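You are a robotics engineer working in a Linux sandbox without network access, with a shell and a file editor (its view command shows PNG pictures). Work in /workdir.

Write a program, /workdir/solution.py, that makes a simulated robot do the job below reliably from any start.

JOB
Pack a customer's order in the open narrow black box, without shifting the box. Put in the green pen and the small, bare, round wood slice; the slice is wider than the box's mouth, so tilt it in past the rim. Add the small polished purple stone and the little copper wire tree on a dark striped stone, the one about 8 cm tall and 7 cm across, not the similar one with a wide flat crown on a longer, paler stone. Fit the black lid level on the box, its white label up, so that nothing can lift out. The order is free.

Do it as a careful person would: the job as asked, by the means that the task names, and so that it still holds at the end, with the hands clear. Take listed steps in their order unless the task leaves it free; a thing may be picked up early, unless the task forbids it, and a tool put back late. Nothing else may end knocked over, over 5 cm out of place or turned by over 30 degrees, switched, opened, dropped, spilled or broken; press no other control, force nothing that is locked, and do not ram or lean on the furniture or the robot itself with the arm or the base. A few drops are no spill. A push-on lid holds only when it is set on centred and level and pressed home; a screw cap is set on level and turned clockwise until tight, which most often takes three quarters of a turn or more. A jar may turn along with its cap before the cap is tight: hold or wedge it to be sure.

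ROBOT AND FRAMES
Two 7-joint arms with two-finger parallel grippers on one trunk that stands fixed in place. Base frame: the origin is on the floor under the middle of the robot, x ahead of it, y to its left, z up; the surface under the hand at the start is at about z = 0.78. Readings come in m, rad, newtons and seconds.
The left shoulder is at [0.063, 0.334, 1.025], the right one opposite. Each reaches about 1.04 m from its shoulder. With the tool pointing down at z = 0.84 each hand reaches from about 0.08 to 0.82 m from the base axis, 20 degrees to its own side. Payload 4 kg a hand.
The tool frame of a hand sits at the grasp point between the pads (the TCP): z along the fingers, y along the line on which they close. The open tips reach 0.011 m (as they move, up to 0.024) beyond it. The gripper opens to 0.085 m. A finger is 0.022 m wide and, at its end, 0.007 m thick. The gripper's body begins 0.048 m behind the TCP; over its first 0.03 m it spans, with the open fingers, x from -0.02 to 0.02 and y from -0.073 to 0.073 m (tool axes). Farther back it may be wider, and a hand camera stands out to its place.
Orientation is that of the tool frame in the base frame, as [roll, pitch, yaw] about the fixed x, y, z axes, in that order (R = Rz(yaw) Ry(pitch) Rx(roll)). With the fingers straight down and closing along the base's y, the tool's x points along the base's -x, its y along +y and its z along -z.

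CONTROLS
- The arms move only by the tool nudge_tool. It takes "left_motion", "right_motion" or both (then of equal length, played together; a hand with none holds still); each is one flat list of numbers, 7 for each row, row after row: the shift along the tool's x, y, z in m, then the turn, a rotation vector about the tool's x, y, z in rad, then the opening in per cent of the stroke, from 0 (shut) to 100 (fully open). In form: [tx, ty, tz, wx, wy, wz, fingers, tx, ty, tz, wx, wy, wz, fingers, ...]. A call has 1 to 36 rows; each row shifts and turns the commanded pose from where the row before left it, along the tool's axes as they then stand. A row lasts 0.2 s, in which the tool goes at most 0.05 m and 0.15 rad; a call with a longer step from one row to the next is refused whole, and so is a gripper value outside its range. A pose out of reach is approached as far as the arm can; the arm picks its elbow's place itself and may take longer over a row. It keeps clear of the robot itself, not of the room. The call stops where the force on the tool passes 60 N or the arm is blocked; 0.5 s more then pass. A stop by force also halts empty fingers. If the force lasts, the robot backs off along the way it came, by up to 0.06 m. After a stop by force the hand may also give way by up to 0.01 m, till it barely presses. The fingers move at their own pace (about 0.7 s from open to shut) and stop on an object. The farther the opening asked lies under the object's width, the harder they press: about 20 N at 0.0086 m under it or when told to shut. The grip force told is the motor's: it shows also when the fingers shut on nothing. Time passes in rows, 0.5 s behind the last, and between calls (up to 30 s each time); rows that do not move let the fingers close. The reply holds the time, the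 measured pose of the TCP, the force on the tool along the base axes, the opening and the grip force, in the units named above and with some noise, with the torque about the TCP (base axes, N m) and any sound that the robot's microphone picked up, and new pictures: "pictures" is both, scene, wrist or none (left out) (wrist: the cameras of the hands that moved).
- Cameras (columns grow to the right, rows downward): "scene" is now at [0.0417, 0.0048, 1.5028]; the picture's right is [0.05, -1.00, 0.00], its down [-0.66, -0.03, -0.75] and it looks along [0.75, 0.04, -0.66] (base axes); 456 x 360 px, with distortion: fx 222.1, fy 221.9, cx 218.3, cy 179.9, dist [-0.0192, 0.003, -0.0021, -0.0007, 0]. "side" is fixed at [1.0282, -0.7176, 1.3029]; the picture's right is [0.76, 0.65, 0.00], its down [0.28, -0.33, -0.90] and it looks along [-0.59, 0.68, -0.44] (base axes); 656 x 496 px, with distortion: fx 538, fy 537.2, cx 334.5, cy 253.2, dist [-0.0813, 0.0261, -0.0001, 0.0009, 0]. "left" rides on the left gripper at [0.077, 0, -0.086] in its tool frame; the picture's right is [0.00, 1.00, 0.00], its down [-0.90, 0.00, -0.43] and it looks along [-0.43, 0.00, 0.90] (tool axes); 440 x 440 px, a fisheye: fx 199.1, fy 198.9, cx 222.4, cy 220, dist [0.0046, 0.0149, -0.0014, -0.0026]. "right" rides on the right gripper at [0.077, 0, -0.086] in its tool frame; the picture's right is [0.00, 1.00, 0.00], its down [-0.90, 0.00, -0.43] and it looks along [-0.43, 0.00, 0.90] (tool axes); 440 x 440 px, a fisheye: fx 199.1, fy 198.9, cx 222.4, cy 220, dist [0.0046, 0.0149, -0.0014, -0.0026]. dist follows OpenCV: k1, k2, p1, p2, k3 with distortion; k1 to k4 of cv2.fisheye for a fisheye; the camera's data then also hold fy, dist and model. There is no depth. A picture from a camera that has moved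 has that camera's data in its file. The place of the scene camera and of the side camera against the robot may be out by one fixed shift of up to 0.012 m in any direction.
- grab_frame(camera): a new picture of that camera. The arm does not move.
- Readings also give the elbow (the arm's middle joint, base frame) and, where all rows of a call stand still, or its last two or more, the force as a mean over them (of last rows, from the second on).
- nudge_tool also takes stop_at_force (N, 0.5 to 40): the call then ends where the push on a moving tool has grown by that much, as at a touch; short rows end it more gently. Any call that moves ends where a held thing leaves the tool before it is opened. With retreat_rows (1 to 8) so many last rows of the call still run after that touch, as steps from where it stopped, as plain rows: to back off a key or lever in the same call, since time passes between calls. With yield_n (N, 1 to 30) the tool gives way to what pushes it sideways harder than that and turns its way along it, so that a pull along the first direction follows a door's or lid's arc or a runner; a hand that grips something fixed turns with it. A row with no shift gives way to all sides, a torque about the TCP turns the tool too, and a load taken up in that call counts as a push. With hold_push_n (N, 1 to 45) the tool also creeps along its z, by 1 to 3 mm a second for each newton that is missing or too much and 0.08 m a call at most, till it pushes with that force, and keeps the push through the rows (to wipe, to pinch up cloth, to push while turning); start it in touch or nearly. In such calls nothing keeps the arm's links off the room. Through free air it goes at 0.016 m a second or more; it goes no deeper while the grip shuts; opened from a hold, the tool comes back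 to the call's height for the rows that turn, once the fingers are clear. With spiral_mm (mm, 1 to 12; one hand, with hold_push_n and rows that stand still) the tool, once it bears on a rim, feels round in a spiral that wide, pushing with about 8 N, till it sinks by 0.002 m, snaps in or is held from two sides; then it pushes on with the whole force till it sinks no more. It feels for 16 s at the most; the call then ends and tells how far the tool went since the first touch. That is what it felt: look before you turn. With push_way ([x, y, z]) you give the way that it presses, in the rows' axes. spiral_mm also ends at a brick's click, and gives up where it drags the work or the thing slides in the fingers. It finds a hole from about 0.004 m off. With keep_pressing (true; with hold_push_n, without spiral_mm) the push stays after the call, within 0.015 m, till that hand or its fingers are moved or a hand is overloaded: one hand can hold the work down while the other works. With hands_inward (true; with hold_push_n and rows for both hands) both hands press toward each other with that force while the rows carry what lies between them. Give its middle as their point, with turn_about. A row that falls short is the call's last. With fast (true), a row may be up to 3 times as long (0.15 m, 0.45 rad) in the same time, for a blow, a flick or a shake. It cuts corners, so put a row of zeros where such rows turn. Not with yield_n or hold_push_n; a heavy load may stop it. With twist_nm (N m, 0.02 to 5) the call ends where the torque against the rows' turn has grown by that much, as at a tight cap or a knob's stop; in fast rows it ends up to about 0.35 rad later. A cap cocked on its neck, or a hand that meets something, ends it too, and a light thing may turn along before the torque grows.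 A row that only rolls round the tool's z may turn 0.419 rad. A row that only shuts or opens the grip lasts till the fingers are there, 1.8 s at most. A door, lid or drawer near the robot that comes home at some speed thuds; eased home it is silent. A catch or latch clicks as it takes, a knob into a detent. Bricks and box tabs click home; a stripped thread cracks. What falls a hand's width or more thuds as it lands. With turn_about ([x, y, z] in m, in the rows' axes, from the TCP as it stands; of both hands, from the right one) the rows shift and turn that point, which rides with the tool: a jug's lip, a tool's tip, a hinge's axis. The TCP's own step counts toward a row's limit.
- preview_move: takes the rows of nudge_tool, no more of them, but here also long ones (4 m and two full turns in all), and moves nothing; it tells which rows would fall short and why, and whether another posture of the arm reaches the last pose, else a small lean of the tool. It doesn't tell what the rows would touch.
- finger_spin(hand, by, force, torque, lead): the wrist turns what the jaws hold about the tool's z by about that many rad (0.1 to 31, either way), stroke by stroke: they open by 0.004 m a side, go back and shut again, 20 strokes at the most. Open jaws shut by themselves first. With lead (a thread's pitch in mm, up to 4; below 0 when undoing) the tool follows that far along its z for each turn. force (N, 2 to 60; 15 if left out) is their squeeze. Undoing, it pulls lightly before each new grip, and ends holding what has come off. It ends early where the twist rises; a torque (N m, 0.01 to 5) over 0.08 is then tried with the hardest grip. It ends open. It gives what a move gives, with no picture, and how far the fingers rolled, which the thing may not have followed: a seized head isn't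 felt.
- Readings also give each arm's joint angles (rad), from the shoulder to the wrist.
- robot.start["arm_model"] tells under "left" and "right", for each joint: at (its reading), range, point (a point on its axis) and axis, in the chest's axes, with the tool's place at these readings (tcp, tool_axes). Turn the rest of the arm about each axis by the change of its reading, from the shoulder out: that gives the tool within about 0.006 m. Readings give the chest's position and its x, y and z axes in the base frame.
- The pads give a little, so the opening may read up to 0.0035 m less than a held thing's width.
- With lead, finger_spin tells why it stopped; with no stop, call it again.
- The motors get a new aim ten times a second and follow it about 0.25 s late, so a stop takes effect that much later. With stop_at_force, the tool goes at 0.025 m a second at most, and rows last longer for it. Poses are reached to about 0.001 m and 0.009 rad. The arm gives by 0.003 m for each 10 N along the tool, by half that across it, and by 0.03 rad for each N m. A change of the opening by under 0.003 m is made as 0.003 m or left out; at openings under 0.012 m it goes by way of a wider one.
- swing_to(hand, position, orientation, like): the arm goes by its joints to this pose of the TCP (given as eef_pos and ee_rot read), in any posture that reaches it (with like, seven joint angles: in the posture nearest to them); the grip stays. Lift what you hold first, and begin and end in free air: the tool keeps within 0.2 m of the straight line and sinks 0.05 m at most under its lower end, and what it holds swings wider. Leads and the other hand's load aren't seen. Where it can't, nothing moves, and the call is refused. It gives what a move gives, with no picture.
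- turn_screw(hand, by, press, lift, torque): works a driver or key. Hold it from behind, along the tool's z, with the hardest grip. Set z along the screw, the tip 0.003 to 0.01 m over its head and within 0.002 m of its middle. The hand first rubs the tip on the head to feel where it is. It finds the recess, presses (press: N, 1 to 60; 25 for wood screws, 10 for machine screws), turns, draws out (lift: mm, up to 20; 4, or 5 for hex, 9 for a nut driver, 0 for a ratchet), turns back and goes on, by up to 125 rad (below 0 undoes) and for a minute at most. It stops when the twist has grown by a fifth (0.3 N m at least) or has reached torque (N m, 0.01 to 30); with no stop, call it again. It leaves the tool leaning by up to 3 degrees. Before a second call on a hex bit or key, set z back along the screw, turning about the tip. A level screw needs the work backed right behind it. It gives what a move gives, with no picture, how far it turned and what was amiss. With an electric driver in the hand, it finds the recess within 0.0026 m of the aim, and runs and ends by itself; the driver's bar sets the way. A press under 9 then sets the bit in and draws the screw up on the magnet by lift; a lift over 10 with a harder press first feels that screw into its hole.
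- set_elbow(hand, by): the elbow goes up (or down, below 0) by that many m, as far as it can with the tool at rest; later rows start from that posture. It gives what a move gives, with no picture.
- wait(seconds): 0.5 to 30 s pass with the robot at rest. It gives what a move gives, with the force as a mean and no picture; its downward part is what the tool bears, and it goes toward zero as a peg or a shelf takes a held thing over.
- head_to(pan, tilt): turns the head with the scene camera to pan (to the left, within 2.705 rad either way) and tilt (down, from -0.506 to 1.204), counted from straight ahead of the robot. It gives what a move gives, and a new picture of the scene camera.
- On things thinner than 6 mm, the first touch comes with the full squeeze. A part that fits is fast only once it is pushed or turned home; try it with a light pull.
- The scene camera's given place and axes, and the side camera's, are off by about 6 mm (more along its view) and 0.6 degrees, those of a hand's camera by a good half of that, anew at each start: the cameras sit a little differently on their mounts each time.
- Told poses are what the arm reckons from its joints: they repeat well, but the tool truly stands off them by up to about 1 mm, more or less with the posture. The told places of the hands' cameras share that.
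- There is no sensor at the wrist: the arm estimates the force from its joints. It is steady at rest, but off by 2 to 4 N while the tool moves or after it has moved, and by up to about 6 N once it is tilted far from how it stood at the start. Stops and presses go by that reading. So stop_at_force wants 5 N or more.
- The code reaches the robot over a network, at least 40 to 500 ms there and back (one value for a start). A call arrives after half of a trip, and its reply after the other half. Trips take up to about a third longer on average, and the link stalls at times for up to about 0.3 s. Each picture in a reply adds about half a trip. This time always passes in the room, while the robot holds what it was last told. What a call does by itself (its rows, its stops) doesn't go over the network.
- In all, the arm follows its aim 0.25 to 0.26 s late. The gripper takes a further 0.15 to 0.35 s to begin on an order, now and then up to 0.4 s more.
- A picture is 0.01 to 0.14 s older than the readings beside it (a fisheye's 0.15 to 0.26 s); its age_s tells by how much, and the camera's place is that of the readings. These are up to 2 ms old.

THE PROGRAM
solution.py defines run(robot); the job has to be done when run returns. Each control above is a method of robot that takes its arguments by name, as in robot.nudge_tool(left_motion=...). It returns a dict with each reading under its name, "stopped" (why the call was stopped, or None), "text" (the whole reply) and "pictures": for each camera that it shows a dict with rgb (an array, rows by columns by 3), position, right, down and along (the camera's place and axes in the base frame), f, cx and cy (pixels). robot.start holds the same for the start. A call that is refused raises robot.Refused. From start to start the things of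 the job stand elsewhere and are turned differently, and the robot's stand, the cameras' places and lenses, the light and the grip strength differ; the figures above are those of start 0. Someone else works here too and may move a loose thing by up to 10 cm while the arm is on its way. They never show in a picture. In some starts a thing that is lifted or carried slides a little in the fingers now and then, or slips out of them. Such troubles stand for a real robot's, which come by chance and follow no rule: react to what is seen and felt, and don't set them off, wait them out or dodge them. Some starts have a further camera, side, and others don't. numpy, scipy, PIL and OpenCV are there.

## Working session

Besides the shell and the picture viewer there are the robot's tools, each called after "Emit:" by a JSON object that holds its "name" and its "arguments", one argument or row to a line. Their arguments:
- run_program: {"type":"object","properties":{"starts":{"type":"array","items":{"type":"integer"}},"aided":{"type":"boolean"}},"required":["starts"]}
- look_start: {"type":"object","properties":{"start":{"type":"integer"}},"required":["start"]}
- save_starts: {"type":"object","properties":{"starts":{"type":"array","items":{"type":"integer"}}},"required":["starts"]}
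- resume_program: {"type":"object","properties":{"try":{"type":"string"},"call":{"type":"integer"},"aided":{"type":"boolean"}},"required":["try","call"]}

Start 0 reads:
time: 0.0
left_eef_pos: [0.3635, 0.0974, 1.168]
left_ee_rot: [-3.14, 0.0, -3.142]
left_wrist_force: [0.0, 0.0, 0.0]
left_torque: [0.0, 0.0, 0.0]
left_finger_gap: 0.0852
left_gripper_force: 0.0
left_joint angles: [0.635, 0.168, -0.019, 1.283, 0.003, 1.689, 2.489]
left_elbow: [0.1198, 0.2931, 1.4401]
right_eef_pos: [0.4089, -0.2108, 1.1038]
right_ee_rot: [3.138, 0.0, -3.14]
right_wrist_force: [0.0, 0.0, 0.0]
right_torque: [0.0, 0.0, 0.0]
right_finger_gap: 0.0852
right_gripper_force: 0.1
right_joint angles: [-0.583, 0.34, -1.258, 1.503, 0.321, 1.531, 2.471]
right_elbow: [0.1669, -0.4122, 1.423]
chest position: [0.0, -0.0001, 1.0248]
chest axes: [[1.0, -0.0002, 0.0], [0.0002, 1.0, 0.0], [0.0, 0.0, 1.0]]
head pan, tilt: [0.049, 0.717]
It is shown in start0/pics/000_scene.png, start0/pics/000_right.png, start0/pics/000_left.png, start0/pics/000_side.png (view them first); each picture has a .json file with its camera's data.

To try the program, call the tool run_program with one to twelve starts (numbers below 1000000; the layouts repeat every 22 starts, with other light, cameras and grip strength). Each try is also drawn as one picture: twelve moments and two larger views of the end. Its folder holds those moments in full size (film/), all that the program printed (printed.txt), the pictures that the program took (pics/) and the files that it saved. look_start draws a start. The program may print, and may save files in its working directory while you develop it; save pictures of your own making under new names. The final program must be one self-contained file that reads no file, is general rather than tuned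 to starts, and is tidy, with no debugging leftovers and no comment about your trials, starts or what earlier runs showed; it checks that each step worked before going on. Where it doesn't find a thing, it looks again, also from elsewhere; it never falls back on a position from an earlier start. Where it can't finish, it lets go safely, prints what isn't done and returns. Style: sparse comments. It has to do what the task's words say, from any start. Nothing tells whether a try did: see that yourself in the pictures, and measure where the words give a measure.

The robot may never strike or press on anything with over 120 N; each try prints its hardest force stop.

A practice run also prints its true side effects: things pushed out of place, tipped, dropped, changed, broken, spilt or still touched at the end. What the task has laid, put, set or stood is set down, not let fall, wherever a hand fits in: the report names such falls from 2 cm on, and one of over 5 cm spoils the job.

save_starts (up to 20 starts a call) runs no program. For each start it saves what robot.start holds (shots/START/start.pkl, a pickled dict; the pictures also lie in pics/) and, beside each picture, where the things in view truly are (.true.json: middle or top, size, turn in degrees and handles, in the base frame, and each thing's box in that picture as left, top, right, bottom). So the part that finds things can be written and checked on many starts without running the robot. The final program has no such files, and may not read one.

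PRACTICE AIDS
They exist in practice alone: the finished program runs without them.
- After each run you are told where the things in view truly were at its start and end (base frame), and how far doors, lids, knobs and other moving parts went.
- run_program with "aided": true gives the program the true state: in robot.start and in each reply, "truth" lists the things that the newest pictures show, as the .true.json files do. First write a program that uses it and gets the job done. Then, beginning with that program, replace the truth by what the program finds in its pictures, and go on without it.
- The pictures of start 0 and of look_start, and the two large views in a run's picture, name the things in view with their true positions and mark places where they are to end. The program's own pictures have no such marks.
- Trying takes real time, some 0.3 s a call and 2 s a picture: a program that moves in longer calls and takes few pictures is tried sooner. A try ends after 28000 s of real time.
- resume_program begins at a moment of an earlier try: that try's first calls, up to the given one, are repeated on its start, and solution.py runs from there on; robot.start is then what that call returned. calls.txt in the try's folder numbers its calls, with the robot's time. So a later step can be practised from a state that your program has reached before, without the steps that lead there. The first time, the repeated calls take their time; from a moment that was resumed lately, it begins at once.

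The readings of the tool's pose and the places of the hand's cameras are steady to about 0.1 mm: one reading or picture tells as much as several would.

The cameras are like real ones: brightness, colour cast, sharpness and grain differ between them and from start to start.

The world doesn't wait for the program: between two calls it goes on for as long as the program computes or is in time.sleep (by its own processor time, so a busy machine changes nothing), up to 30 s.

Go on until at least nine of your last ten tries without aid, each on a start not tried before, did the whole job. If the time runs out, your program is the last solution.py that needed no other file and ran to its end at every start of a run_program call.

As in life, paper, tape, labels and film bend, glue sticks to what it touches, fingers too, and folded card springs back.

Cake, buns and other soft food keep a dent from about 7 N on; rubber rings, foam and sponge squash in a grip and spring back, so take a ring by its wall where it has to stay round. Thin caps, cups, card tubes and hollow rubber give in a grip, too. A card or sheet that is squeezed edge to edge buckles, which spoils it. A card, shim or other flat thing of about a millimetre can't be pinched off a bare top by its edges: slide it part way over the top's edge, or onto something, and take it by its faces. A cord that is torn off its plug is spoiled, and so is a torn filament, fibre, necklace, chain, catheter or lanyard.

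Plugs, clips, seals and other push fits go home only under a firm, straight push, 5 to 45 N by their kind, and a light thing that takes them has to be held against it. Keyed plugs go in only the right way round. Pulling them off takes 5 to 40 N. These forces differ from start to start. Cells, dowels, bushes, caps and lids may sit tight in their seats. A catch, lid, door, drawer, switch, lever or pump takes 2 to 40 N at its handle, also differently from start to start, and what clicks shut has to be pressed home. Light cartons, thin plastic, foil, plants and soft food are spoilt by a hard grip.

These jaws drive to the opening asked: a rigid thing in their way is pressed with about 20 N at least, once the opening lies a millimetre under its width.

```bash
cd /workdir; ls -laR . | head -50; cat start0/pics/*.json; nproc; free -g; python3 -c "import cv2, scipy, numpy; print(cv2.__version__, scipy.__version__, numpy.__version__)"; pip list 2>/dev/null
```

```text
.:
total 16
drwxr-xr-x  4 agent agent 4096 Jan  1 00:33 .
drwxr-xr-x 22 root  root  4096 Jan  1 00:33 ..
drwxr-xr-x  2 agent agent 4096 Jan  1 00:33 pics
drwxr-xr-x  3 agent agent 4096 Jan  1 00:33 start0

./pics:
total 8
drwxr-xr-x 2 agent agent 4096 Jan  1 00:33 .
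drwxr-xr-x 4 agent agent 4096 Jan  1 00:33 ..

./start0:
total 12
drwxr-xr-x 3 agent agent 4096 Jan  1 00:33 .
drwxr-xr-x 4 agent agent 4096 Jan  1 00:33 ..
drwxr-xr-x 2 agent agent 4096 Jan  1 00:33 pics

./start0/pics:
total 1376
drwxr-xr-x 2 agent agent   4096 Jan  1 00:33 .
drwxr-xr-x 3 agent agent   4096 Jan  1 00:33 ..
-rw-r--r-- 1 agent agent    268 Jan  1  1970 000_left.json
-rw-r--r-- 1 agent agent 273961 Jan  1  1970 000_left.png
-rw-r--r-- 1 agent agent    274 Jan  1  1970 000_right.json
-rw-r--r-- 1 agent agent 277110 Jan  1  1970 000_right.png
-rw-r--r-- 1 agent agent    276 Jan  1  1970 000_scene.json
-rw-r--r-- 1 agent agent 274291 Jan  1  1970 000_scene.png
-rw-r--r-- 1 agent agent    277 Jan  1  1970 000_side.json
-rw-r--r-- 1 agent agent 555328 Jan  1  1970 000_side.png
{"position": [0.2861, 0.0976, 1.2539], "right": [0.0001, 1.0, -0.0], "down": [0.9021, -0.0001, 0.4315], "along": [0.4315, -0.0, -0.9021], "f": 199.1, "cx": 222.4, "cy": 220.0, "fy": 198.9, "dist": [0.0046, 0.0149, -0.0014, -0.0026], "model": "fisheye", "age_s": 0.214}{"position": [0.3324, -0.2102, 1.1907], "right": [-0.0019, 1.0, 0.0047], "down": [0.9026, -0.0003, 0.4307], "along": [0.4307, 0.0051, -0.9024], "f": 199.1, "cx": 222.4, "cy": 220.0, "fy": 198.9, "dist": [0.0046, 0.0149, -0.0014, -0.0026], "model": "fisheye", "age_s": 0.196}{"position": [0.0417, 0.0048, 1.5028], "right": [0.0493, -0.9988, 0.0], "down": [-0.656, -0.0324, -0.7541], "along": [0.7532, 0.0372, -0.6568], "f": 222.1, "cx": 218.3, "cy": 179.9, "fy": 221.9, "dist": [-0.0192, 0.003, -0.0021, -0.0007, 0], "model": "radial", "age_s": 0.047}{"position": [1.0282, -0.7176, 1.3029], "right": [0.7566, 0.6538, 0.0], "down": [0.2848, -0.3296, -0.9002], "along": [-0.5886, 0.6811, -0.4356], "f": 538.0, "cx": 334.5, "cy": 253.2, "fy":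 537.2, "dist": [-0.0813, 0.0261, -0.0001, 0.0009, 0], "model": "radial", "age_s": 0.054}2
               total        used        free      shared  buff/cache   available
Mem:               3           0           3           0           0           3
Swap:              0           0           0
4.12.0 1.16.1 2.3.5
```

View /workdir/start0/pics/000_scene.png

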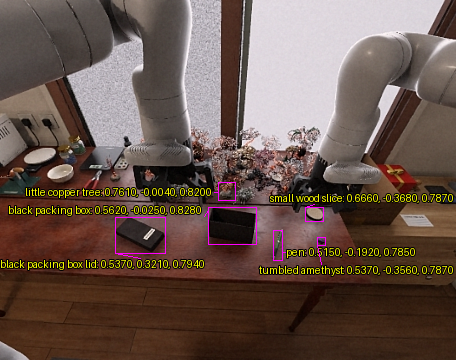

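View /workdir/start0/pics/000_right.png

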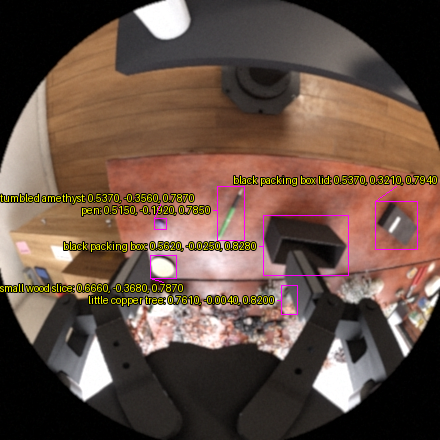

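View /workdir/start0/pics/000_left.png

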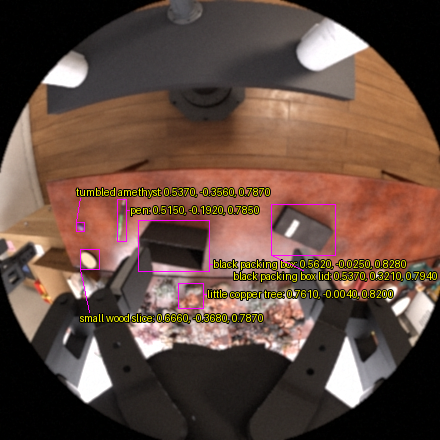

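View /workdir/start0/pics/000_side.png

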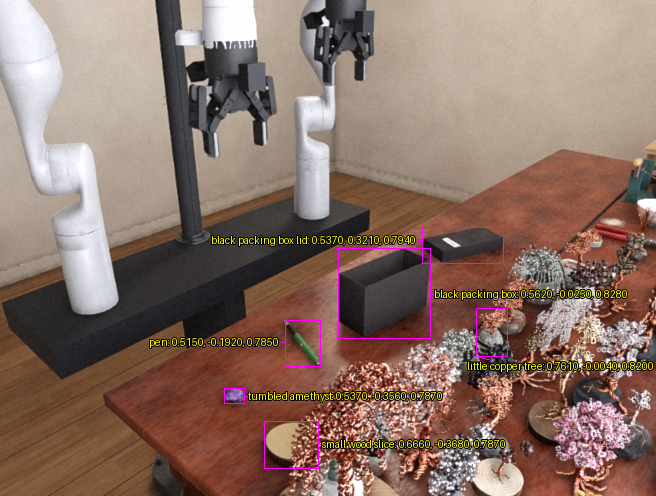

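Emit:
{"name": "save_starts", "arguments": {
  "starts": [0,1,2,3,4,5,6,7,8,9,10,11,12,13,14,15,16,17,18,19]
}}

```text
shots/0: start.pkl, pics/000_scene.true.json, pics/000_right.true.json, pics/000_left.true.json, pics/000_side.true.json
shots/1: start.pkl, pics/000_scene.true.json, pics/000_right.true.json, pics/000_left.true.json, pics/000_side.true.json
shots/2: start.pkl, pics/000_scene.true.json, pics/000_right.true.json, pics/000_left.true.json, pics/000_side.true.json
shots/3: start.pkl, pics/000_scene.true.json, pics/000_right.true.json, pics/000_left.true.json, pics/000_side.true.json
shots/4: start.pkl, pics/000_scene.true.json, pics/000_right.true.json, pics/000_left.true.json, pics/000_side.true.json
shots/5: start.pkl, pics/000_scene.true.json, pics/000_right.true.json, pics/000_left.true.json, pics/000_side.true.json
shots/6: start.pkl, pics/000_scene.true.json, pics/000_right.true.json, pics/000_left.true.json, pics/000_side.true.json
shots/7: start.pkl, pics/000_scene.true.json, pics/000_right.true.json, pics/000_left.true.json, pics/000_side.true.json
shots/8: start.pkl, pics/000_scene.true.json, pics/000_right.true.json, pics/000_left.true.json, pics/000_side.true.json
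shots/9: start.pkl, pics/000_scene.true.json, pics/000_right.true.json, pics/000_left.true.json, pics/000_side.true.json
shots/10: start.pkl, pics/000_scene.true.json, pics/000_right.true.json, pics/000_left.true.json, pics/000_side.true.json
shots/11: start.pkl, pics/000_scene.true.json, pics/000_right.true.json, pics/000_left.true.json, pics/000_side.true.json
shots/12: start.pkl, pics/000_scene.true.json, pics/000_right.true.json, pics/000_left.true.json, pics/000_side.true.json
shots/13: start.pkl, pics/000_scene.true.json, pics/000_right.true.json, pics/000_left.true.json, pics/000_side.true.json
shots/14: start.pkl, pics/000_scene.true.json, pics/000_right.true.json, pics/000_left.true.json, pics/000_side.true.json
shots/15: start.pkl, pics/000_scene.true.json, pics/000_right.true.json, pics/000_left.true.json, pics/000_side.true.json
shots/16: start.pkl, pics/000_scene.true.json, pics/000_right.true.json, pics/000_left.true.json, pics/000_side.true.json
shots/17: start.pkl, pics/000_scene.true.json, pics/000_right.true.json, pics/000_left.true.json, pics/000_side.true.json
shots/18: start.pkl, pics/000_scene.true.json, pics/000_right.true.json, pics/000_left.true.json, pics/000_side.true.json
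shots/19: start.pkl, pics/000_scene.true.json, pics/000_right.true.json, pics/000_left.true.json, pics/000_side.true.json
```

Emit:
{"name": "save_starts", "arguments": {
  "starts": [20,21,22,23,24,25]
}}

```text
shots/20: start.pkl, pics/000_scene.true.json, pics/000_right.true.json, pics/000_left.true.json, pics/000_side.true.json
shots/21: start.pkl, pics/000_scene.true.json, pics/000_right.true.json, pics/000_left.true.json, pics/000_side.true.json
shots/22: start.pkl, pics/000_scene.true.json, pics/000_right.true.json, pics/000_left.true.json, pics/000_side.true.json
shots/23: start.pkl, pics/000_scene.true.json, pics/000_right.true.json, pics/000_left.true.json, pics/000_side.true.json
shots/24: start.pkl, pics/000_scene.true.json, pics/000_right.true.json, pics/000_left.true.json, pics/000_side.true.json
shots/25: start.pkl, pics/000_scene.true.json, pics/000_right.true.json, pics/000_left.true.json, pics/000_side.true.json
```

```bash
cd /workdir; ls shots/0 shots/0/pics; cat shots/0/pics/000_scene.true.json; echo; python3 -c "
import pickle
d=pickle.load(open('shots/0/start.pkl','rb'))
for k,v in d.items():
    if k=='pictures':
        for c,p in v.items(): print(c,{a:(b if a!='rgb' else b.shape) for a,b in p.items()})
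    else: print(k,repr(v))
"
```

```text
shots/0:
pics
start.pkl

shots/0/pics:
000_left.json
000_left.png
000_left.true.json
000_right.json
000_right.png
000_right.true.json
000_scene.json
000_scene.png
000_scene.true.json
000_side.json
000_side.png
000_side.true.json
{"time_s": 0.0, "things": [{"name": "pen", "centre": [0.515, -0.192, 0.785], "size": [0.142, 0.012, 0.01], "yaw": 157.0, "tilt": 0, "foot_top_z": [0.78, 0.79], "box": [273, 230, 282, 260]}, {"name": "black packing box", "centre": [0.562, -0.025, 0.828], "size": [0.067, 0.162, 0.097], "yaw": -9.0, "tilt": 0, "foot_top_z": [0.78, 0.877], "box": [208, 207, 256, 244]}, {"name": "small wood slice", "centre": [0.666, -0.368, 0.787], "size": [0.068, 0.068, 0.014], "yaw": -21.0, "tilt": 0, "foot_top_z": [0.78, 0.794], "box": [305, 207, 323, 221]}, {"name": "little copper tree", "centre": [0.761, -0.004, 0.82], "size": [0.073, 0.059, 0.079], "yaw": -90.0, "tilt": 0, "foot_top_z": [0.78, 0.859], "box": [218, 182, 235, 200]}, {"name": "tumbled amethyst", "centre": [0.537, -0.356, 0.787], "size": [0.028, 0.022, 0.014], "yaw": 48.0, "tilt": 0, "foot_top_z": [0.78, 0.794], "box": [317, 237, 325, 245]}, {"name": "black packing box lid", "centre": [0.537, 0.321, 0.794], "size": [0.075, 0.17, 0.028], "yaw": -24.0, "tilt": 0, "foot_top_z": [0.78, 0.808], "box": [115, 217, 165, 253]}]}
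stopped None
text 'time: 0.0\nleft_eef_pos: [0.3635, 0.0974, 1.168]\nleft_ee_rot: [-3.14, 0.0, -3.142]\nleft_wrist_force: [0.0, 0.0, 0.0]\nleft_torque: [0.0, 0.0, 0.0]\nleft_finger_gap: 0.0852\nleft_gripper_force: 0.0\nleft_joint angles: [0.635, 0.168, -0.019, 1.283, 0.003, 1.689, 2.489]\nleft_elbow: [0.1198, 0.2931, 1.4401]\nright_eef_pos: [0.4089, -0.2108, 1.1038]\nright_ee_rot: [3.138, 0.0, -3.14]\nright_wrist_force: [0.0, 0.0, 0.0]\nright_torque: [0.0, 0.0, 0.0]\nright_finger_gap: 0.0852\nright_gripper_force: 0.1\nright_joint angles: [-0.583, 0.34, -1.258, 1.503, 0.321, 1.531, 2.471]\nright_elbow: [0.1669, -0.4122, 1.423]\nchest position: [0.0, -0.0001, 1.0248]\nchest axes: [[1.0, -0.0002, 0.0], [0.0002, 1.0, 0.0], [0.0, 0.0, 1.0]]\nhead pan, tilt: [0.049, 0.717]'
time 0.0
left_eef_pos [0.3635, 0.0974, 1.168]
left_ee_rot [-3.14, 0.0, -3.142]
left_wrist_force [0.0, 0.0, 0.0]
left_torque [0.0, 0.0, 0.0]
left_finger_gap 0.0852
left_gripper_force 0.0
left_joint angles [0.635, 0.168, -0.019, 1.283, 0.003, 1.689, 2.489]
left_elbow [0.1198, 0.2931, 1.4401]
right_eef_pos [0.4089, -0.2108, 1.1038]
right_ee_rot [3.138, 0.0, -3.14]
right_wrist_force [0.0, 0.0, 0.0]
right_torque [0.0, 0.0, 0.0]
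right_finger_gap 0.0852
right_gripper_force 0.1
right_joint angles [-0.583, 0.34, -1.258, 1.503, 0.321, 1.531, 2.471]
right_elbow [0.1669, -0.4122, 1.423]
chest position [0.0, -0.0001, 1.0248]
chest axes [[1.0, -0.0002, 0.0], [0.0002, 1.0, 0.0], [0.0, 0.0, 1.0]]
head pan, tilt [0.049, 0.717]
scene {'position': array([0.0417, 0.0048, 1.5028]), 'right': array([ 0.0493, -0.9988,  0.    ]), 'down': array([-0.656 , -0.0324, -0.7541]), 'along': array([ 0.7532,  0.0372, -0.6568]), 'f': 222.1, 'cx': 218.3, 'cy': 179.9, 'fy': 221.9, 'dist': array([-0.0192,  0.003 , -0.0021, -0.0007,  0.    ]), 'model': 'radial', 'age_s': 0.047, 'rgb': (360, 456, 3)}
right {'position': array([ 0.3324, -0.2102,  1.1907]), 'right': array([-0.0019,  1.    ,  0.0047]), 'down': array([ 9.026e-01, -3.000e-04,  4.307e-01]), 'along': array([ 0.4307,  0.0051, -0.9024]), 'f': 199.1, 'cx': 222.4, 'cy': 220.0, 'fy': 198.9, 'dist': array([ 0.0046,  0.0149, -0.0014, -0.0026]), 'model': 'fisheye', 'age_s': 0.196, 'rgb': (440, 440, 3)}
left {'position': array([0.2861, 0.0976, 1.2539]), 'right': array([ 1.e-04,  1.e+00, -0.e+00]), 'down': array([ 9.021e-01, -1.000e-04,  4.315e-01]), 'along': array([ 0.4315, -0.    , -0.9021]), 'f': 199.1, 'cx': 222.4, 'cy': 220.0, 'fy': 198.9, 'dist': array([ 0.0046,  0.0149, -0.0014, -0.0026]), 'model': 'fisheye', 'age_s': 0.214, 'rgb': (440, 440, 3)}
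side {'position': array([ 1.0282, -0.7176,  1.3029]), 'right': array([0.7566, 0.6538, 0.    ]), 'down': array([ 0.2848, -0.3296, -0.9002]), 'along': array([-0.5886,  0.6811, -0.4356]), 'f': 538.0, 'cx': 334.5, 'cy': 253.2, 'fy': 537.2, 'dist': array([-0.0813,  0.0261, -0.0001,  0.0009,  0.    ]), 'model': 'radial', 'age_s': 0.054, 'rgb': (496, 656, 3)}
arm_model {'left': {'at': [0.63565, 0.16755, -0.01868, 1.28282, 0.00262, 1.69018, 2.48814], 'range': [[-3.05433, 3.05433], [-2.19911, 2.19911], [-3.05433, 3.05433], [0.03491, 2.53073], [-3.05433, 3.05433], [-2.04204, 2.04204], [-3.05433, 3.05433]], 'point': [[0.06, 0.33, -0.1284], [0.0632, 0.3343, 0.0], [0.0952, 0.3186, 0.2074], [0.1195, 0.2928, 0.4149], [0.2799, 0.1619, 0.44], [0.3633, 0.0978, 0.4527], [0.3633, 0.0975, 0.2853]], 'axis': [[0.0, 0.0, -1.0], [0.5936, 0.8047, 0.0], [0.1342, -0.099, 0.986], [0.6084, 0.7936, -0.0031], [0.7881, -0.6037, 0.1203], [0.6081, 0.7938, -0.0005], [0.0006, -0.001, -1.0]], 'slides': [False, False, False, False, False, False, False], 'tcp': [0.3634, 0.0973, 0.1432], 'tool_axes': [[-1.0, 0.0003, -0.0006], [0.0003, 1.0, -0.001], [0.0006, -0.001, -1.0]]}, 'right': {'at': [-0.58224, 0.34016, -1.25891, 1.50308, 0.32079, 1.53048, 2.47174], 'range': [[-3.05433, 3.05433], [-2.19911, 2.19911], [-3.05433, 3.05433], [0.03491, 2.53073], [-3.05433, 3.05433], [-2.04204, 2.04204], [-3.05433, 3.05433]], 'point': [[0.06, -0.33, -0.1284], [0.057, -0.3345, 0.0], [0.1122, -0.3784, 0.1983], [0.1671, -0.4123, 0.3987], [0.3264, -0.2778, 0.3927], [0.4092, -0.2118, 0.3886], [0.409, -0.2112, 0.2212]], 'axis': [[0.0, 0.0, 1.0], [0.5499, 0.8352, 0.0], [-0.2787, 0.1835, -0.9427], [-0.5805, 0.7497, 0.3176], [-0.7822, -0.6219, 0.0384], [-0.6223, 0.7828, 0.0026], [0.0001, -0.0032, 1.0]], 'slides': [False, False, False, False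, False, False, False], 'tcp': [0.409, -0.2107, 0.0791], 'tool_axes': [[-1.0, -0.0018, 0.0001], [-0.0018, 1.0, 0.0032], [-0.0001, 0.0032, -1.0]]}}
```

```bash
cd /workdir; cat > tools_truth.py <<'E'
import json,glob,pickle
def truth(s):
    out={}
    for f in glob.glob(f'shots/{s}/pics/*.true.json'):
        for t in json.load(open(f))['things']:
            out[t['name']]=t
    return out
if __name__=='__main__':
  for s in range(26):
    t=truth(s); d=pickle.load(open(f'shots/{s}/start.pkl','rb'))
    print(s, list(d['pictures']), d['left_eef_pos'], d['right_eef_pos'], d['head pan, tilt'], d['chest position'], d['pictures']['scene']['position'])
    for n in sorted(t): print('    ',n,t[n]['centre'],t[n]['size'],t[n]['yaw'],t[n]['tilt'],t[n]['foot_top_z'])
E
python3 tools_truth.py
```

```text
0 ['scene', 'right', 'left', 'side'] [0.3635, 0.0974, 1.168] [0.4089, -0.2108, 1.1038] [0.049, 0.717] [0.0, -0.0001, 1.0248] [0.0417 0.0048 1.5028]
     black packing box [0.562, -0.025, 0.828] [0.067, 0.162, 0.097] -9.0 0 [0.78, 0.877]
     black packing box lid [0.537, 0.321, 0.794] [0.075, 0.17, 0.028] -24.0 0 [0.78, 0.808]
     little copper tree [0.761, -0.004, 0.82] [0.073, 0.059, 0.079] -90.0 0 [0.78, 0.859]
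     pen [0.515, -0.192, 0.785] [0.142, 0.012, 0.01] 157.0 0 [0.78, 0.79]
     small wood slice [0.666, -0.368, 0.787] [0.068, 0.068, 0.014] -21.0 0 [0.78, 0.794]
     tumbled amethyst [0.537, -0.356, 0.787] [0.028, 0.022, 0.014] 48.0 0 [0.78, 0.794]
1 ['scene', 'right', 'left', 'side'] [0.4681, 0.2762, 1.0928] [0.3542, -0.1272, 1.1968] [0.244, 1.056] [-0.0001, 0.0001, 1.0247] [0.0167 0.0182 1.4733]
     black packing box [0.492, 0.283, 0.828] [0.067, 0.162, 0.097] -17.0 0 [0.78, 0.877]
     black packing box lid [0.5, 0.111, 0.794] [0.075, 0.17, 0.028] -78.0 0 [0.78, 0.808]
     flat copper tree [0.758, 0.139, 0.821] [0.111, 0.064, 0.082] -90.0 0 [0.78, 0.862]
     lacy copper tree [0.801, 0.361, 0.846] [0.116, 0.113, 0.133] -90.0 0 [0.779, 0.912]
     little copper tree [0.665, 0.058, 0.82] [0.073, 0.059, 0.079] 1.0 0 [0.78, 0.859]
     pen [0.502, -0.057, 0.785] [0.142, 0.012, 0.01] 137.0 0 [0.78, 0.79]
     small wood slice [0.63, -0.13, 0.787] [0.068, 0.068, 0.014] 175.0 0 [0.78, 0.794]
     trailing bead plant [0.753, 0.253, 0.837] [0.142, 0.106, 0.115] -90.0 0 [0.78, 0.895]
     tumbled amethyst [0.45, -0.321, 0.787] [0.028, 0.022, 0.014] -99.0 0 [0.78, 0.794]
2 ['scene', 'right', 'left', 'side'] [0.4335, 0.1525, 1.1209] [0.3322, -0.1761, 1.1936] [-0.204, 0.808] [0.0001, -0.0001, 1.0249] [ 0.0346 -0.0187  1.494 ]
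     black packing box [0.55, 0.05, 0.828] [0.067, 0.162, 0.097] 0.0 0 [0.78, 0.877]
     black packing box lid [0.458, 0.254, 0.794] [0.075, 0.17, 0.028] 9.0 0 [0.78, 0.808]
     little copper tree [0.666, 0.094, 0.82] [0.073, 0.059, 0.079] -141.0 0 [0.78, 0.859]
     pen [0.434, -0.027, 0.785] [0.142, 0.012, 0.01] 31.0 0 [0.78, 0.79]
     small wood slice [0.639, -0.023, 0.787] [0.068, 0.068, 0.014] -75.0 0 [0.78, 0.794]
     trailing bead plant [0.753, 0.253, 0.837] [0.142, 0.106, 0.115] -90.0 0 [0.78, 0.895]
     tumbled amethyst [0.454, -0.404, 0.787] [0.028, 0.022, 0.014] -37.0 0 [0.78, 0.794]
3 ['scene', 'right', 'left', 'side'] [0.3986, 0.2292, 1.1759] [0.4318, -0.1602, 1.1268] [-0.023, 0.981] [-0.0001, -0.0001, 1.0249] [ 0.0248 -0.0019  1.4791]
     black packing box [0.576, 0.098, 0.828] [0.067, 0.162, 0.097] -100.0 0 [0.78, 0.877]
     black packing box lid [0.575, 0.358, 0.794] [0.075, 0.17, 0.028] 32.0 0 [0.78, 0.808]
     little copper tree [0.811, 0.096, 0.82] [0.073, 0.059, 0.079] -90.0 0 [0.78, 0.859]
     pen [0.515, -0.043, 0.785] [0.142, 0.012, 0.01] -60.0 0 [0.78, 0.79]
     small wood slice [0.51, -0.216, 0.787] [0.068, 0.068, 0.014] -12.0 0 [0.78, 0.794]
     tumbled amethyst [0.602, -0.047, 0.787] [0.028, 0.022, 0.014] 119.0 0 [0.78, 0.794]
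4 ['scene', 'right', 'left', 'side'] [0.3601, 0.1092, 1.1642] [0.3557, -0.1241, 1.1801] [-0.194, 0.908] [0.0001, -0.0001, 1.0248] [ 0.0285 -0.0166  1.4852]
     black packing box [0.428, 0.058, 0.828] [0.067, 0.162, 0.097] -7.0 0 [0.78, 0.877]
     black packing box lid [0.58, 0.227, 0.794] [0.075, 0.17, 0.028] 136.0 0 [0.78, 0.808]
     little copper tree [0.554, 0.038, 0.82] [0.073, 0.059, 0.079] -102.0 0 [0.78, 0.859]
     pen [0.537, -0.123, 0.785] [0.142, 0.012, 0.01] -94.0 0 [0.78, 0.79]
     small wood slice [0.632, -0.1, 0.787] [0.068, 0.068, 0.014] -70.0 0 [0.78, 0.794]
     tumbled amethyst [0.533, -0.262, 0.787] [0.028, 0.022, 0.014] 50.0 0 [0.78, 0.794]
5 ['scene', 'right', 'left', 'side'] [0.3556, 0.1232, 1.1531] [0.4361, -0.1455, 1.0993] [-0.061, 0.942] [0.0001, 0.0, 1.0249] [ 0.0274 -0.0052  1.4822]
     black packing box [0.633, 0.026, 0.828] [0.067, 0.162, 0.097] -147.0 0 [0.78, 0.877]
     black packing box lid [0.585, 0.255, 0.794] [0.075, 0.17, 0.028] 80.0 0 [0.78, 0.808]
     little copper tree [0.811, 0.096, 0.82] [0.073, 0.059, 0.079] -90.0 0 [0.78, 0.859]
     pen [0.606, -0.251, 0.785] [0.142, 0.012, 0.01] 108.0 0 [0.78, 0.79]
     small wood slice [0.474, 0.018, 0.787] [0.068, 0.068, 0.014] 138.0 0 [0.78, 0.794]
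     tumbled amethyst [0.668, -0.203, 0.787] [0.028, 0.022, 0.014] 72.0 0 [0.78, 0.794]
6 ['scene', 'right', 'left', 'side'] [0.3707, 0.0652, 1.136] [0.3901, -0.2436, 1.1246] [0.044, 0.972] [0.0002, 0.0001, 1.0249] [0.0253 0.0035 1.4797]
     black packing box [0.588, -0.049, 0.828] [0.067, 0.162, 0.097] -92.0 0 [0.78, 0.877]
     black packing box lid [0.652, 0.421, 0.794] [0.075, 0.17, 0.028] -3.0 0 [0.78, 0.808]
     little copper tree [0.639, -0.141, 0.82] [0.073, 0.059, 0.079] 97.0 0 [0.78, 0.859]
     pen [0.519, -0.165, 0.785] [0.142, 0.012, 0.01] 155.0 0 [0.78, 0.79]
     small wood slice [0.633, -0.39, 0.787] [0.068, 0.068, 0.014] -161.0 0 [0.78, 0.794]
     tumbled amethyst [0.497, -0.363, 0.787] [0.028, 0.022, 0.014] 163.0 0 [0.78, 0.794]
7 ['scene', 'right', 'left', 'side'] [0.4091, 0.2094, 1.1007] [0.3379, -0.1649, 1.1703] [0.105, 0.792] [0.0, 0.0001, 1.0247] [0.037  0.0097 1.4955]
     black packing box [0.625, -0.027, 0.828] [0.067, 0.162, 0.097] 6.0 0 [0.78, 0.877]
     black packing box lid [0.597, 0.283, 0.794] [0.075, 0.17, 0.028] -153.0 0 [0.78, 0.808]
     little copper tree [0.761, 0.046, 0.82] [0.073, 0.059, 0.079] -90.0 0 [0.78, 0.859]
     pen [0.499, 0.093, 0.785] [0.142, 0.012, 0.01] -36.0 0 [0.78, 0.79]
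     small wood slice [0.424, -0.241, 0.787] [0.068, 0.068, 0.014] 102.0 0 [0.78, 0.794]
     trailing bead plant [0.753, 0.253, 0.837] [0.142, 0.106, 0.115] -90.0 0 [0.78, 0.895]
     tumbled amethyst [0.547, -0.026, 0.787] [0.028, 0.022, 0.014] 81.0 0 [0.78, 0.794]
8 ['scene', 'right', 'left', 'side'] [0.4034, 0.2194, 1.1579] [0.3687, -0.076, 1.1611] [0.382, 0.826] [-0.0001, -0.0001, 1.0248] [0.0289 0.0341 1.4926]
     black packing box [0.432, 0.096, 0.828] [0.067, 0.162, 0.097] -6.0 0 [0.78, 0.877]
     black packing box lid [0.455, 0.378, 0.794] [0.075, 0.17, 0.028] 84.0 0 [0.78, 0.808]
     little copper tree [0.761, 0.096, 0.82] [0.073, 0.059, 0.079] -90.0 0 [0.78, 0.859]
     pen [0.619, -0.201, 0.785] [0.142, 0.012, 0.01] 10.0 0 [0.78, 0.79]
     small wood slice [0.558, -0.05, 0.787] [0.068, 0.068, 0.014] 26.0 0 [0.78, 0.794]
     tumbled amethyst [0.442, -0.042, 0.787] [0.028, 0.022, 0.014] 78.0 0 [0.78, 0.794]
9 ['scene', 'right', 'left', 'side'] [0.4178, 0.1922, 1.1355] [0.4005, -0.2248, 1.1169] [0.232, 0.794] [0.0, 0.0, 1.0248] [0.0349 0.0216 1.4955]
     black packing box [0.425, 0.083, 0.828] [0.067, 0.162, 0.097] 22.0 0 [0.78, 0.877]
     black packing box lid [0.559, 0.438, 0.794] [0.075, 0.17, 0.028] -104.0 0 [0.78, 0.808]
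     little copper tree [0.602, 0.028, 0.82] [0.073, 0.059, 0.079] 119.0 0 [0.78, 0.859]
     pen [0.5, -0.108, 0.785] [0.142, 0.012, 0.01] 49.0 0 [0.78, 0.79]
     small wood slice [0.588, -0.238, 0.787] [0.068, 0.068, 0.014] 170.0 0 [0.78, 0.794]
     tumbled amethyst [0.481, -0.334, 0.787] [0.028, 0.022, 0.014] -42.0 0 [0.78, 0.794]
10 ['scene', 'right', 'left', 'side'] [0.4265, 0.1725, 1.1232] [0.4081, -0.2116, 1.1002] [0.042, 0.979] [-0.0001, -0.0002, 1.0248] [0.0248 0.0034 1.4792]
     black packing box [0.627, 0.096, 0.828] [0.067, 0.162, 0.097] -2.0 0 [0.78, 0.877]
     black packing box lid [0.479, 0.366, 0.794] [0.075, 0.17, 0.028] -53.0 0 [0.78, 0.808]
     little copper tree [0.761, 0.046, 0.82] [0.073, 0.059, 0.079] -90.0 0 [0.78, 0.859]
     pen [0.566, -0.295, 0.785] [0.142, 0.012, 0.01] 42.0 0 [0.78, 0.79]
     small wood slice [0.597, -0.138, 0.787] [0.068, 0.068, 0.014] -24.0 0 [0.78, 0.794]
     tumbled amethyst [0.454, -0.291, 0.787] [0.028, 0.022, 0.014] -129.0 0 [0.78, 0.794]
11 ['scene', 'right', 'left', 'side'] [0.4328, 0.1546, 1.1262] [0.4199, -0.1885, 1.15] [0.194, 0.967] [0.0001, 0.0, 1.0247] [0.0244 0.0157 1.4803]
     black packing box [0.627, 0.054, 0.828] [0.067, 0.162, 0.097] 164.0 0 [0.78, 0.877]
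     black packing box lid [0.55, 0.384, 0.794] [0.075, 0.17, 0.028] -6.0 0 [0.78, 0.808]
     little copper tree [0.761, 0.096, 0.82] [0.073, 0.059, 0.079] -90.0 0 [0.78, 0.859]
     pen [0.617, -0.209, 0.785] [0.142, 0.012, 0.01] 48.0 0 [0.78, 0.79]
     small wood slice [0.59, -0.331, 0.787] [0.068, 0.068, 0.014] -17.0 0 [0.78, 0.794]
     tumbled amethyst [0.667, -0.327, 0.787] [0.028, 0.022, 0.014] 7.0 0 [0.78, 0.794]
12 ['scene', 'right', 'left', 'side'] [0.4256, 0.1747, 1.1501] [0.4257, -0.1747, 1.1321] [0.049, 0.979] [0.0001, -0.0001, 1.0247] [0.0248 0.0039 1.4792]
     black packing box [0.438, 0.058, 0.828] [0.067, 0.162, 0.097] -133.0 0 [0.78, 0.877]
     black packing box lid [0.592, 0.438, 0.794] [0.075, 0.17, 0.028] 90.0 0 [0.78, 0.808]
     little copper tree [0.59, 0.043, 0.82] [0.073, 0.059, 0.079] -60.0 0 [0.78, 0.859]
     pen [0.434, -0.168, 0.785] [0.142, 0.012, 0.01] 17.0 0 [0.78, 0.79]
     small wood slice [0.588, -0.223, 0.787] [0.068, 0.068, 0.014] 43.0 0 [0.78, 0.794]
     tumbled amethyst [0.446, -0.283, 0.787] [0.028, 0.022, 0.014] -150.0 0 [0.78, 0.794]
13 ['scene', 'right', 'left', 'side'] [0.3541, 0.1258, 1.1806] [0.4453, -0.3124, 1.1041] [-0.211, 0.897] [-0.0001, 0.0001, 1.0249] [ 0.0289 -0.0183  1.4861]
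     amber chip tree [0.794, -0.269, 0.862] [0.105, 0.083, 0.17] -90.0 0 [0.777, 0.948]
     bead lavender pot [0.757, -0.327, 0.833] [0.056, 0.054, 0.107] -90.0 0 [0.78, 0.887]
     black packing box [0.586, -0.017, 0.828] [0.067, 0.162, 0.097] 79.0 0 [0.78, 0.877]
     black packing box lid [0.416, 0.251, 0.794] [0.075, 0.17, 0.028] 176.0 0 [0.78, 0.808]
     garnet chip tree [0.762, -0.191, 0.821] [0.12, 0.092, 0.086] -90.0 0 [0.778, 0.864]
     jade carving [0.77, -0.408, 0.854] [0.014, 0.014, 0.032] -90.0 0 [0.838, 0.87]
     little copper tree [0.617, 0.182, 0.82] [0.073, 0.059, 0.079] 29.0 0 [0.78, 0.859]
     pen [0.427, -0.39, 0.785] [0.142, 0.012, 0.01] -83.0 0 [0.78, 0.79]
     small wood slice [0.442, -0.237, 0.787] [0.068, 0.068, 0.014] -23.0 0 [0.78, 0.794]
     tumbled amethyst [0.62, -0.319, 0.787] [0.028, 0.022, 0.014] 75.0 0 [0.78, 0.794]
     white pitted pebble [0.768, -0.409, 0.822] [0.057, 0.071, 0.032] -90.0 0 [0.806, 0.838]
14 ['scene', 'right', 'left', 'side'] [0.4362, 0.1458, 1.0924] [0.4076, -0.212, 1.1315] [0.136, 0.742] [-0.0, -0.0001, 1.0247] [0.0395 0.013  1.5004]
     black packing box [0.567, 0.085, 0.828] [0.067, 0.162, 0.097] 116.0 0 [0.78, 0.877]
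     black packing box lid [0.493, 0.355, 0.794] [0.075, 0.17, 0.028] 6.0 0 [0.78, 0.808]
     little copper tree [0.811, 0.046, 0.82] [0.073, 0.059, 0.079] -90.0 0 [0.78, 0.859]
     pen [0.543, -0.02, 0.785] [0.142, 0.012, 0.01] -166.0 0 [0.78, 0.79]
     small wood slice [0.505, -0.182, 0.787] [0.068, 0.068, 0.014] 6.0 0 [0.78, 0.794]
     tumbled amethyst [0.628, -0.407, 0.787] [0.028, 0.022, 0.014] 22.0 0 [0.78, 0.794]
15 ['scene', 'right', 'left', 'side'] [0.342, 0.1541, 1.1963] [0.3611, -0.1048, 1.1742] [0.089, 1.121] [-0.0001, -0.0, 1.0248] [0.0132 0.0061 1.4686]
     black packing box [0.438, 0.138, 0.828] [0.067, 0.162, 0.097] -169.0 0 [0.78, 0.877]
     black packing box lid [0.421, 0.415, 0.794] [0.075, 0.17, 0.028] 73.0 0 [0.78, 0.808]
     little copper tree [0.571, 0.213, 0.82] [0.073, 0.059, 0.079] -163.0 0 [0.78, 0.859]
     pen [0.5, -0.012, 0.785] [0.142, 0.012, 0.01] -167.0 0 [0.78, 0.79]
     small wood slice [0.579, -0.341, 0.787] [0.068, 0.068, 0.014] -123.0 0 [0.78, 0.794]
     tumbled amethyst [0.364, -0.263, 0.787] [0.028, 0.022, 0.014] -105.0 0 [0.78, 0.794]
16 ['scene', 'right', 'left', 'side'] [0.3388, 0.1639, 1.1809] [0.4347, -0.1496, 1.1399] [-0.068, 0.939] [-0.0002, 0.0001, 1.0248] [ 0.0277 -0.0057  1.4826]
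     black packing box [0.501, 0.087, 0.828] [0.067, 0.162, 0.097] 166.0 0 [0.78, 0.877]
     black packing box lid [0.532, 0.271, 0.794] [0.075, 0.17, 0.028] 60.0 0 [0.78, 0.808]
     little copper tree [0.811, 0.096, 0.82] [0.073, 0.059, 0.079] -90.0 0 [0.78, 0.859]
     pen [0.535, -0.051, 0.785] [0.142, 0.012, 0.01] -177.0 0 [0.78, 0.79]
     small wood slice [0.661, 0.067, 0.787] [0.068, 0.068, 0.014] -100.0 0 [0.78, 0.794]
     tumbled amethyst [0.675, -0.091, 0.787] [0.028, 0.022, 0.014] 141.0 0 [0.78, 0.794]
17 ['scene', 'right', 'left', 'side'] [0.4501, 0.3047, 1.0932] [0.3609, -0.1061, 1.1863] [0.126, 1.025] [-0.0, 0.0, 1.0247] [0.0207 0.0097 1.4756]
     black packing box [0.47, 0.231, 0.828] [0.067, 0.162, 0.097] 32.0 0 [0.78, 0.877]
     black packing box lid [0.514, 0.448, 0.794] [0.075, 0.17, 0.028] 51.0 0 [0.78, 0.808]
     lacy copper tree [0.801, 0.361, 0.846] [0.116, 0.113, 0.133] -90.0 0 [0.779, 0.912]
     little copper tree [0.632, 0.056, 0.82] [0.073, 0.059, 0.079] -91.0 0 [0.78, 0.859]
     pen [0.452, -0.355, 0.785] [0.142, 0.012, 0.01] -23.0 0 [0.78, 0.79]
     small wood slice [0.426, -0.047, 0.787] [0.068, 0.068, 0.014] 21.0 0 [0.78, 0.794]
     trailing bead plant [0.753, 0.253, 0.837] [0.142, 0.106, 0.115] -90.0 0 [0.78, 0.895]
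     tumbled amethyst [0.653, -0.103, 0.787] [0.028, 0.022, 0.014] 75.0 0 [0.78, 0.794]
18 ['scene', 'right', 'left', 'side'] [0.4469, 0.1079, 1.068] [0.4153, -0.1981, 1.1552] [0.044, 1.096] [0.0, 0.0001, 1.0246] [0.0155 0.0031 1.4703]
     black chip tree [0.776, -0.087, 0.838] [0.088, 0.062, 0.117] -90.0 0 [0.779, 0.896]
     black packing box [0.494, 0.118, 0.828] [0.067, 0.162, 0.097] -147.0 0 [0.78, 0.877]
     black packing box lid [0.435, 0.319, 0.794] [0.075, 0.17, 0.028] 44.0 0 [0.78, 0.808]
     bronze bead tree [0.798, 0.013, 0.82] [0.111, 0.078, 0.086] -90.0 0 [0.777, 0.863]
     flat copper tree [0.708, 0.139, 0.821] [0.111, 0.064, 0.082] -90.0 0 [0.78, 0.862]
     garnet chip tree [0.712, -0.141, 0.821] [0.12, 0.092, 0.086] -90.0 0 [0.778, 0.864]
     lime bead wisteria [0.812, 0.106, 0.85] [0.128, 0.081, 0.144] -90.0 0 [0.778, 0.922]
     little copper tree [0.581, -0.098, 0.82] [0.073, 0.059, 0.079] -176.0 0 [0.78, 0.859]
     mixed chip tree [0.81, 0.233, 0.843] [0.143, 0.083, 0.131] -90.0 0 [0.777, 0.908]
     pen [0.469, -0.121, 0.785] [0.142, 0.012, 0.01] -55.0 0 [0.78, 0.79]
     small bead plant [0.692, -0.036, 0.815] [0.101, 0.077, 0.07] -90.0 0 [0.78, 0.85]
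     small wood slice [0.525, -0.25, 0.787] [0.068, 0.068, 0.014] 157.0 0 [0.78, 0.794]
     trailing bead plant [0.703, 0.253, 0.837] [0.142, 0.106, 0.115] -90.0 0 [0.78, 0.895]
     tumbled amethyst [0.445, -0.397, 0.787] [0.028, 0.022, 0.014] 151.0 0 [0.78, 0.794]
19 ['scene', 'right', 'left', 'side'] [0.4251, 0.1759, 1.1206] [0.4126, -0.2034, 1.0968] [-0.026, 1.084] [-0.0001, 0.0001, 1.0248] [ 0.0165 -0.002   1.4712]
     black packing box [0.556, 0.089, 0.828] [0.067, 0.162, 0.097] 69.0 0 [0.78, 0.877]
     black packing box lid [0.482, 0.297, 0.794] [0.075, 0.17, 0.028] 91.0 0 [0.78, 0.808]
     garnet chip tree [0.762, -0.141, 0.821] [0.12, 0.092, 0.086] -90.0 0 [0.778, 0.864]
     little copper tree [0.614, -0.048, 0.82] [0.073, 0.059, 0.079] -129.0 0 [0.78, 0.859]
     pen [0.562, -0.242, 0.785] [0.142, 0.012, 0.01] -178.0 0 [0.78, 0.79]
     small wood slice [0.542, -0.147, 0.787] [0.068, 0.068, 0.014] -98.0 0 [0.78, 0.794]
     tumbled amethyst [0.566, -0.301, 0.787] [0.028, 0.022, 0.014] -66.0 0 [0.78, 0.794]
20 ['scene', 'right', 'left', 'side'] [0.4188, 0.1901, 1.0933] [0.4357, -0.1479, 1.1092] [0.042, 0.817] [-0.0002, 0.0, 1.0247] [0.036  0.0039 1.4932]
     amber chip tree [0.794, -0.169, 0.862] [0.105, 0.083, 0.17] -90.0 0 [0.777, 0.948]
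     bead lavender pot [0.757, -0.227, 0.833] [0.056, 0.054, 0.107] -90.0 0 [0.78, 0.887]
     black packing box [0.617, 0.11, 0.828] [0.067, 0.162, 0.097] -11.0 0 [0.78, 0.877]
     black packing box lid [0.636, 0.492, 0.794] [0.075, 0.17, 0.028] 86.0 0 [0.78, 0.808]
     flat copper tree [0.758, 0.189, 0.821] [0.111, 0.064, 0.082] -90.0 0 [0.78, 0.862]
     garnet chip tree [0.762, -0.091, 0.821] [0.12, 0.092, 0.086] -90.0 0 [0.778, 0.864]
     little copper tree [0.761, 0.096, 0.82] [0.073, 0.059, 0.079] -90.0 0 [0.78, 0.859]
     pen [0.429, -0.041, 0.785] [0.142, 0.012, 0.01] 57.0 0 [0.78, 0.79]
     small wood slice [0.552, -0.319, 0.787] [0.068, 0.068, 0.014] 164.0 0 [0.78, 0.794]
     trailing bead plant [0.753, 0.303, 0.837] [0.142, 0.106, 0.115] -90.0 0 [0.78, 0.895]
     tumbled amethyst [0.397, -0.351, 0.787] [0.028, 0.022, 0.014] 127.0 0 [0.78, 0.794]
21 ['scene', 'right', 'left', 'side'] [0.3487, 0.1409, 1.1769] [0.347, -0.1446, 1.1644] [0.155, 1.131] [-0.0, -0.0001, 1.0249] [0.0117 0.0106 1.4679]
     black packing box [0.4, 0.026, 0.828] [0.067, 0.162, 0.097] 109.0 0 [0.78, 0.877]
     black packing box lid [0.501, 0.438, 0.794] [0.075, 0.17, 0.028] 49.0 0 [0.78, 0.808]
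     little copper tree [0.598, 0.038, 0.82] [0.073, 0.059, 0.079] -97.0 0 [0.78, 0.859]
     pen [0.45, -0.247, 0.785] [0.142, 0.012, 0.01] 18.0 0 [0.78, 0.79]
     small wood slice [0.434, -0.384, 0.787] [0.068, 0.068, 0.014] 179.0 0 [0.78, 0.794]
     tumbled amethyst [0.517, -0.126, 0.787] [0.028, 0.022, 0.014] 40.0 0 [0.78, 0.794]
22 ['scene', 'right', 'left', 'side'] [0.4379, 0.1405, 1.1367] [0.3991, -0.2283, 1.1811] [-0.024, 0.74] [0.0, -0.0, 1.0247] [ 0.0405 -0.0023  1.5006]
     black packing box [0.562, -0.025, 0.828] [0.067, 0.162, 0.097] -9.0 0 [0.78, 0.877]
     black packing box lid [0.537, 0.321, 0.794] [0.075, 0.17, 0.028] -24.0 0 [0.78, 0.808]
     little copper tree [0.761, -0.004, 0.82] [0.073, 0.059, 0.079] -90.0 0 [0.78, 0.859]
     pen [0.515, -0.192, 0.785] [0.142, 0.012, 0.01] 157.0 0 [0.78, 0.79]
     small wood slice [0.666, -0.368, 0.787] [0.068, 0.068, 0.014] -21.0 0 [0.78, 0.794]
     trailing bead plant [0.753, 0.203, 0.837] [0.142, 0.106, 0.115] -90.0 0 [0.78, 0.895]
     tumbled amethyst [0.537, -0.356, 0.787] [0.028, 0.022, 0.014] 48.0 0 [0.78, 0.794]
23 ['scene', 'right', 'left', 'side'] [0.4013, 0.2246, 1.1601] [0.3587, -0.1141, 1.1664] [0.194, 1.002] [-0.0002, -0.0001, 1.0247] [0.0217 0.0153 1.4774]
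     black packing box [0.492, 0.283, 0.828] [0.067, 0.162, 0.097] -17.0 0 [0.78, 0.877]
     black packing box lid [0.5, 0.111, 0.794] [0.075, 0.17, 0.028] -78.0 0 [0.78, 0.808]
     little copper tree [0.665, 0.058, 0.82] [0.073, 0.059, 0.079] 1.0 0 [0.78, 0.859]
     pen [0.502, -0.057, 0.785] [0.142, 0.012, 0.01] 137.0 0 [0.78, 0.79]
     small wood slice [0.63, -0.13, 0.787] [0.068, 0.068, 0.014] 175.0 0 [0.78, 0.794]
     tumbled amethyst [0.45, -0.321, 0.787] [0.028, 0.022, 0.014] -99.0 0 [0.78, 0.794]
24 ['scene', 'right', 'left', 'side'] [0.3561, 0.1193, 1.1585] [0.3412, -0.1585, 1.1771] [0.033, 1.056] [-0.0001, -0.0001, 1.0248] [0.0188 0.0025 1.4733]
     black packing box [0.55, 0.05, 0.828] [0.067, 0.162, 0.097] 0.0 0 [0.78, 0.877]
     black packing box lid [0.458, 0.254, 0.794] [0.075, 0.17, 0.028] 9.0 0 [0.78, 0.808]
     little copper tree [0.666, 0.094, 0.82] [0.073, 0.059, 0.079] -141.0 0 [0.78, 0.859]
     pen [0.434, -0.027, 0.785] [0.142, 0.012, 0.01] 31.0 0 [0.78, 0.79]
     small wood slice [0.639, -0.023, 0.787] [0.068, 0.068, 0.014] -75.0 0 [0.78, 0.794]
     tumbled amethyst [0.454, -0.404, 0.787] [0.028, 0.022, 0.014] -37.0 0 [0.78, 0.794]
25 ['scene', 'right', 'left', 'side'] [0.421, 0.1855, 1.1354] [0.4239, -0.1788, 1.1358] [0.037, 0.853] [0.0, 0.0, 1.0249] [0.0337 0.0032 1.49  ]
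     black packing box [0.576, 0.098, 0.828] [0.067, 0.162, 0.097] -100.0 0 [0.78, 0.877]
     black packing box lid [0.575, 0.358, 0.794] [0.075, 0.17, 0.028] 32.0 0 [0.78, 0.808]
     little copper tree [0.811, 0.096, 0.82] [0.073, 0.059, 0.079] -90.0 0 [0.78, 0.859]
     pen [0.515, -0.043, 0.785] [0.142, 0.012, 0.01] -60.0 0 [0.78, 0.79]
     small wood slice [0.51, -0.216, 0.787] [0.068, 0.068, 0.014] -12.0 0 [0.78, 0.794]
     tumbled amethyst [0.602, -0.047, 0.787] [0.028, 0.022, 0.014] 119.0 0 [0.78, 0.794]
```

```bash
cd /workdir; mkdir -p v; python3 -c "
import cv2,numpy as np,pickle
for name,ss in (('a',[0,1,2,3]),('b',[4,5,6,13]),('c',[18,19,20,16])):
    im=[pickle.load(open(f'shots/{s}/start.pkl','rb'))['pictures']['side']['rgb'][...,::-1] for s in ss]
    cv2.imwrite(f'v/side_{name}.png',np.vstack([np.hstack(im[:2]),np.hstack(im[2:])]))
"
```

```text
(no output)
```

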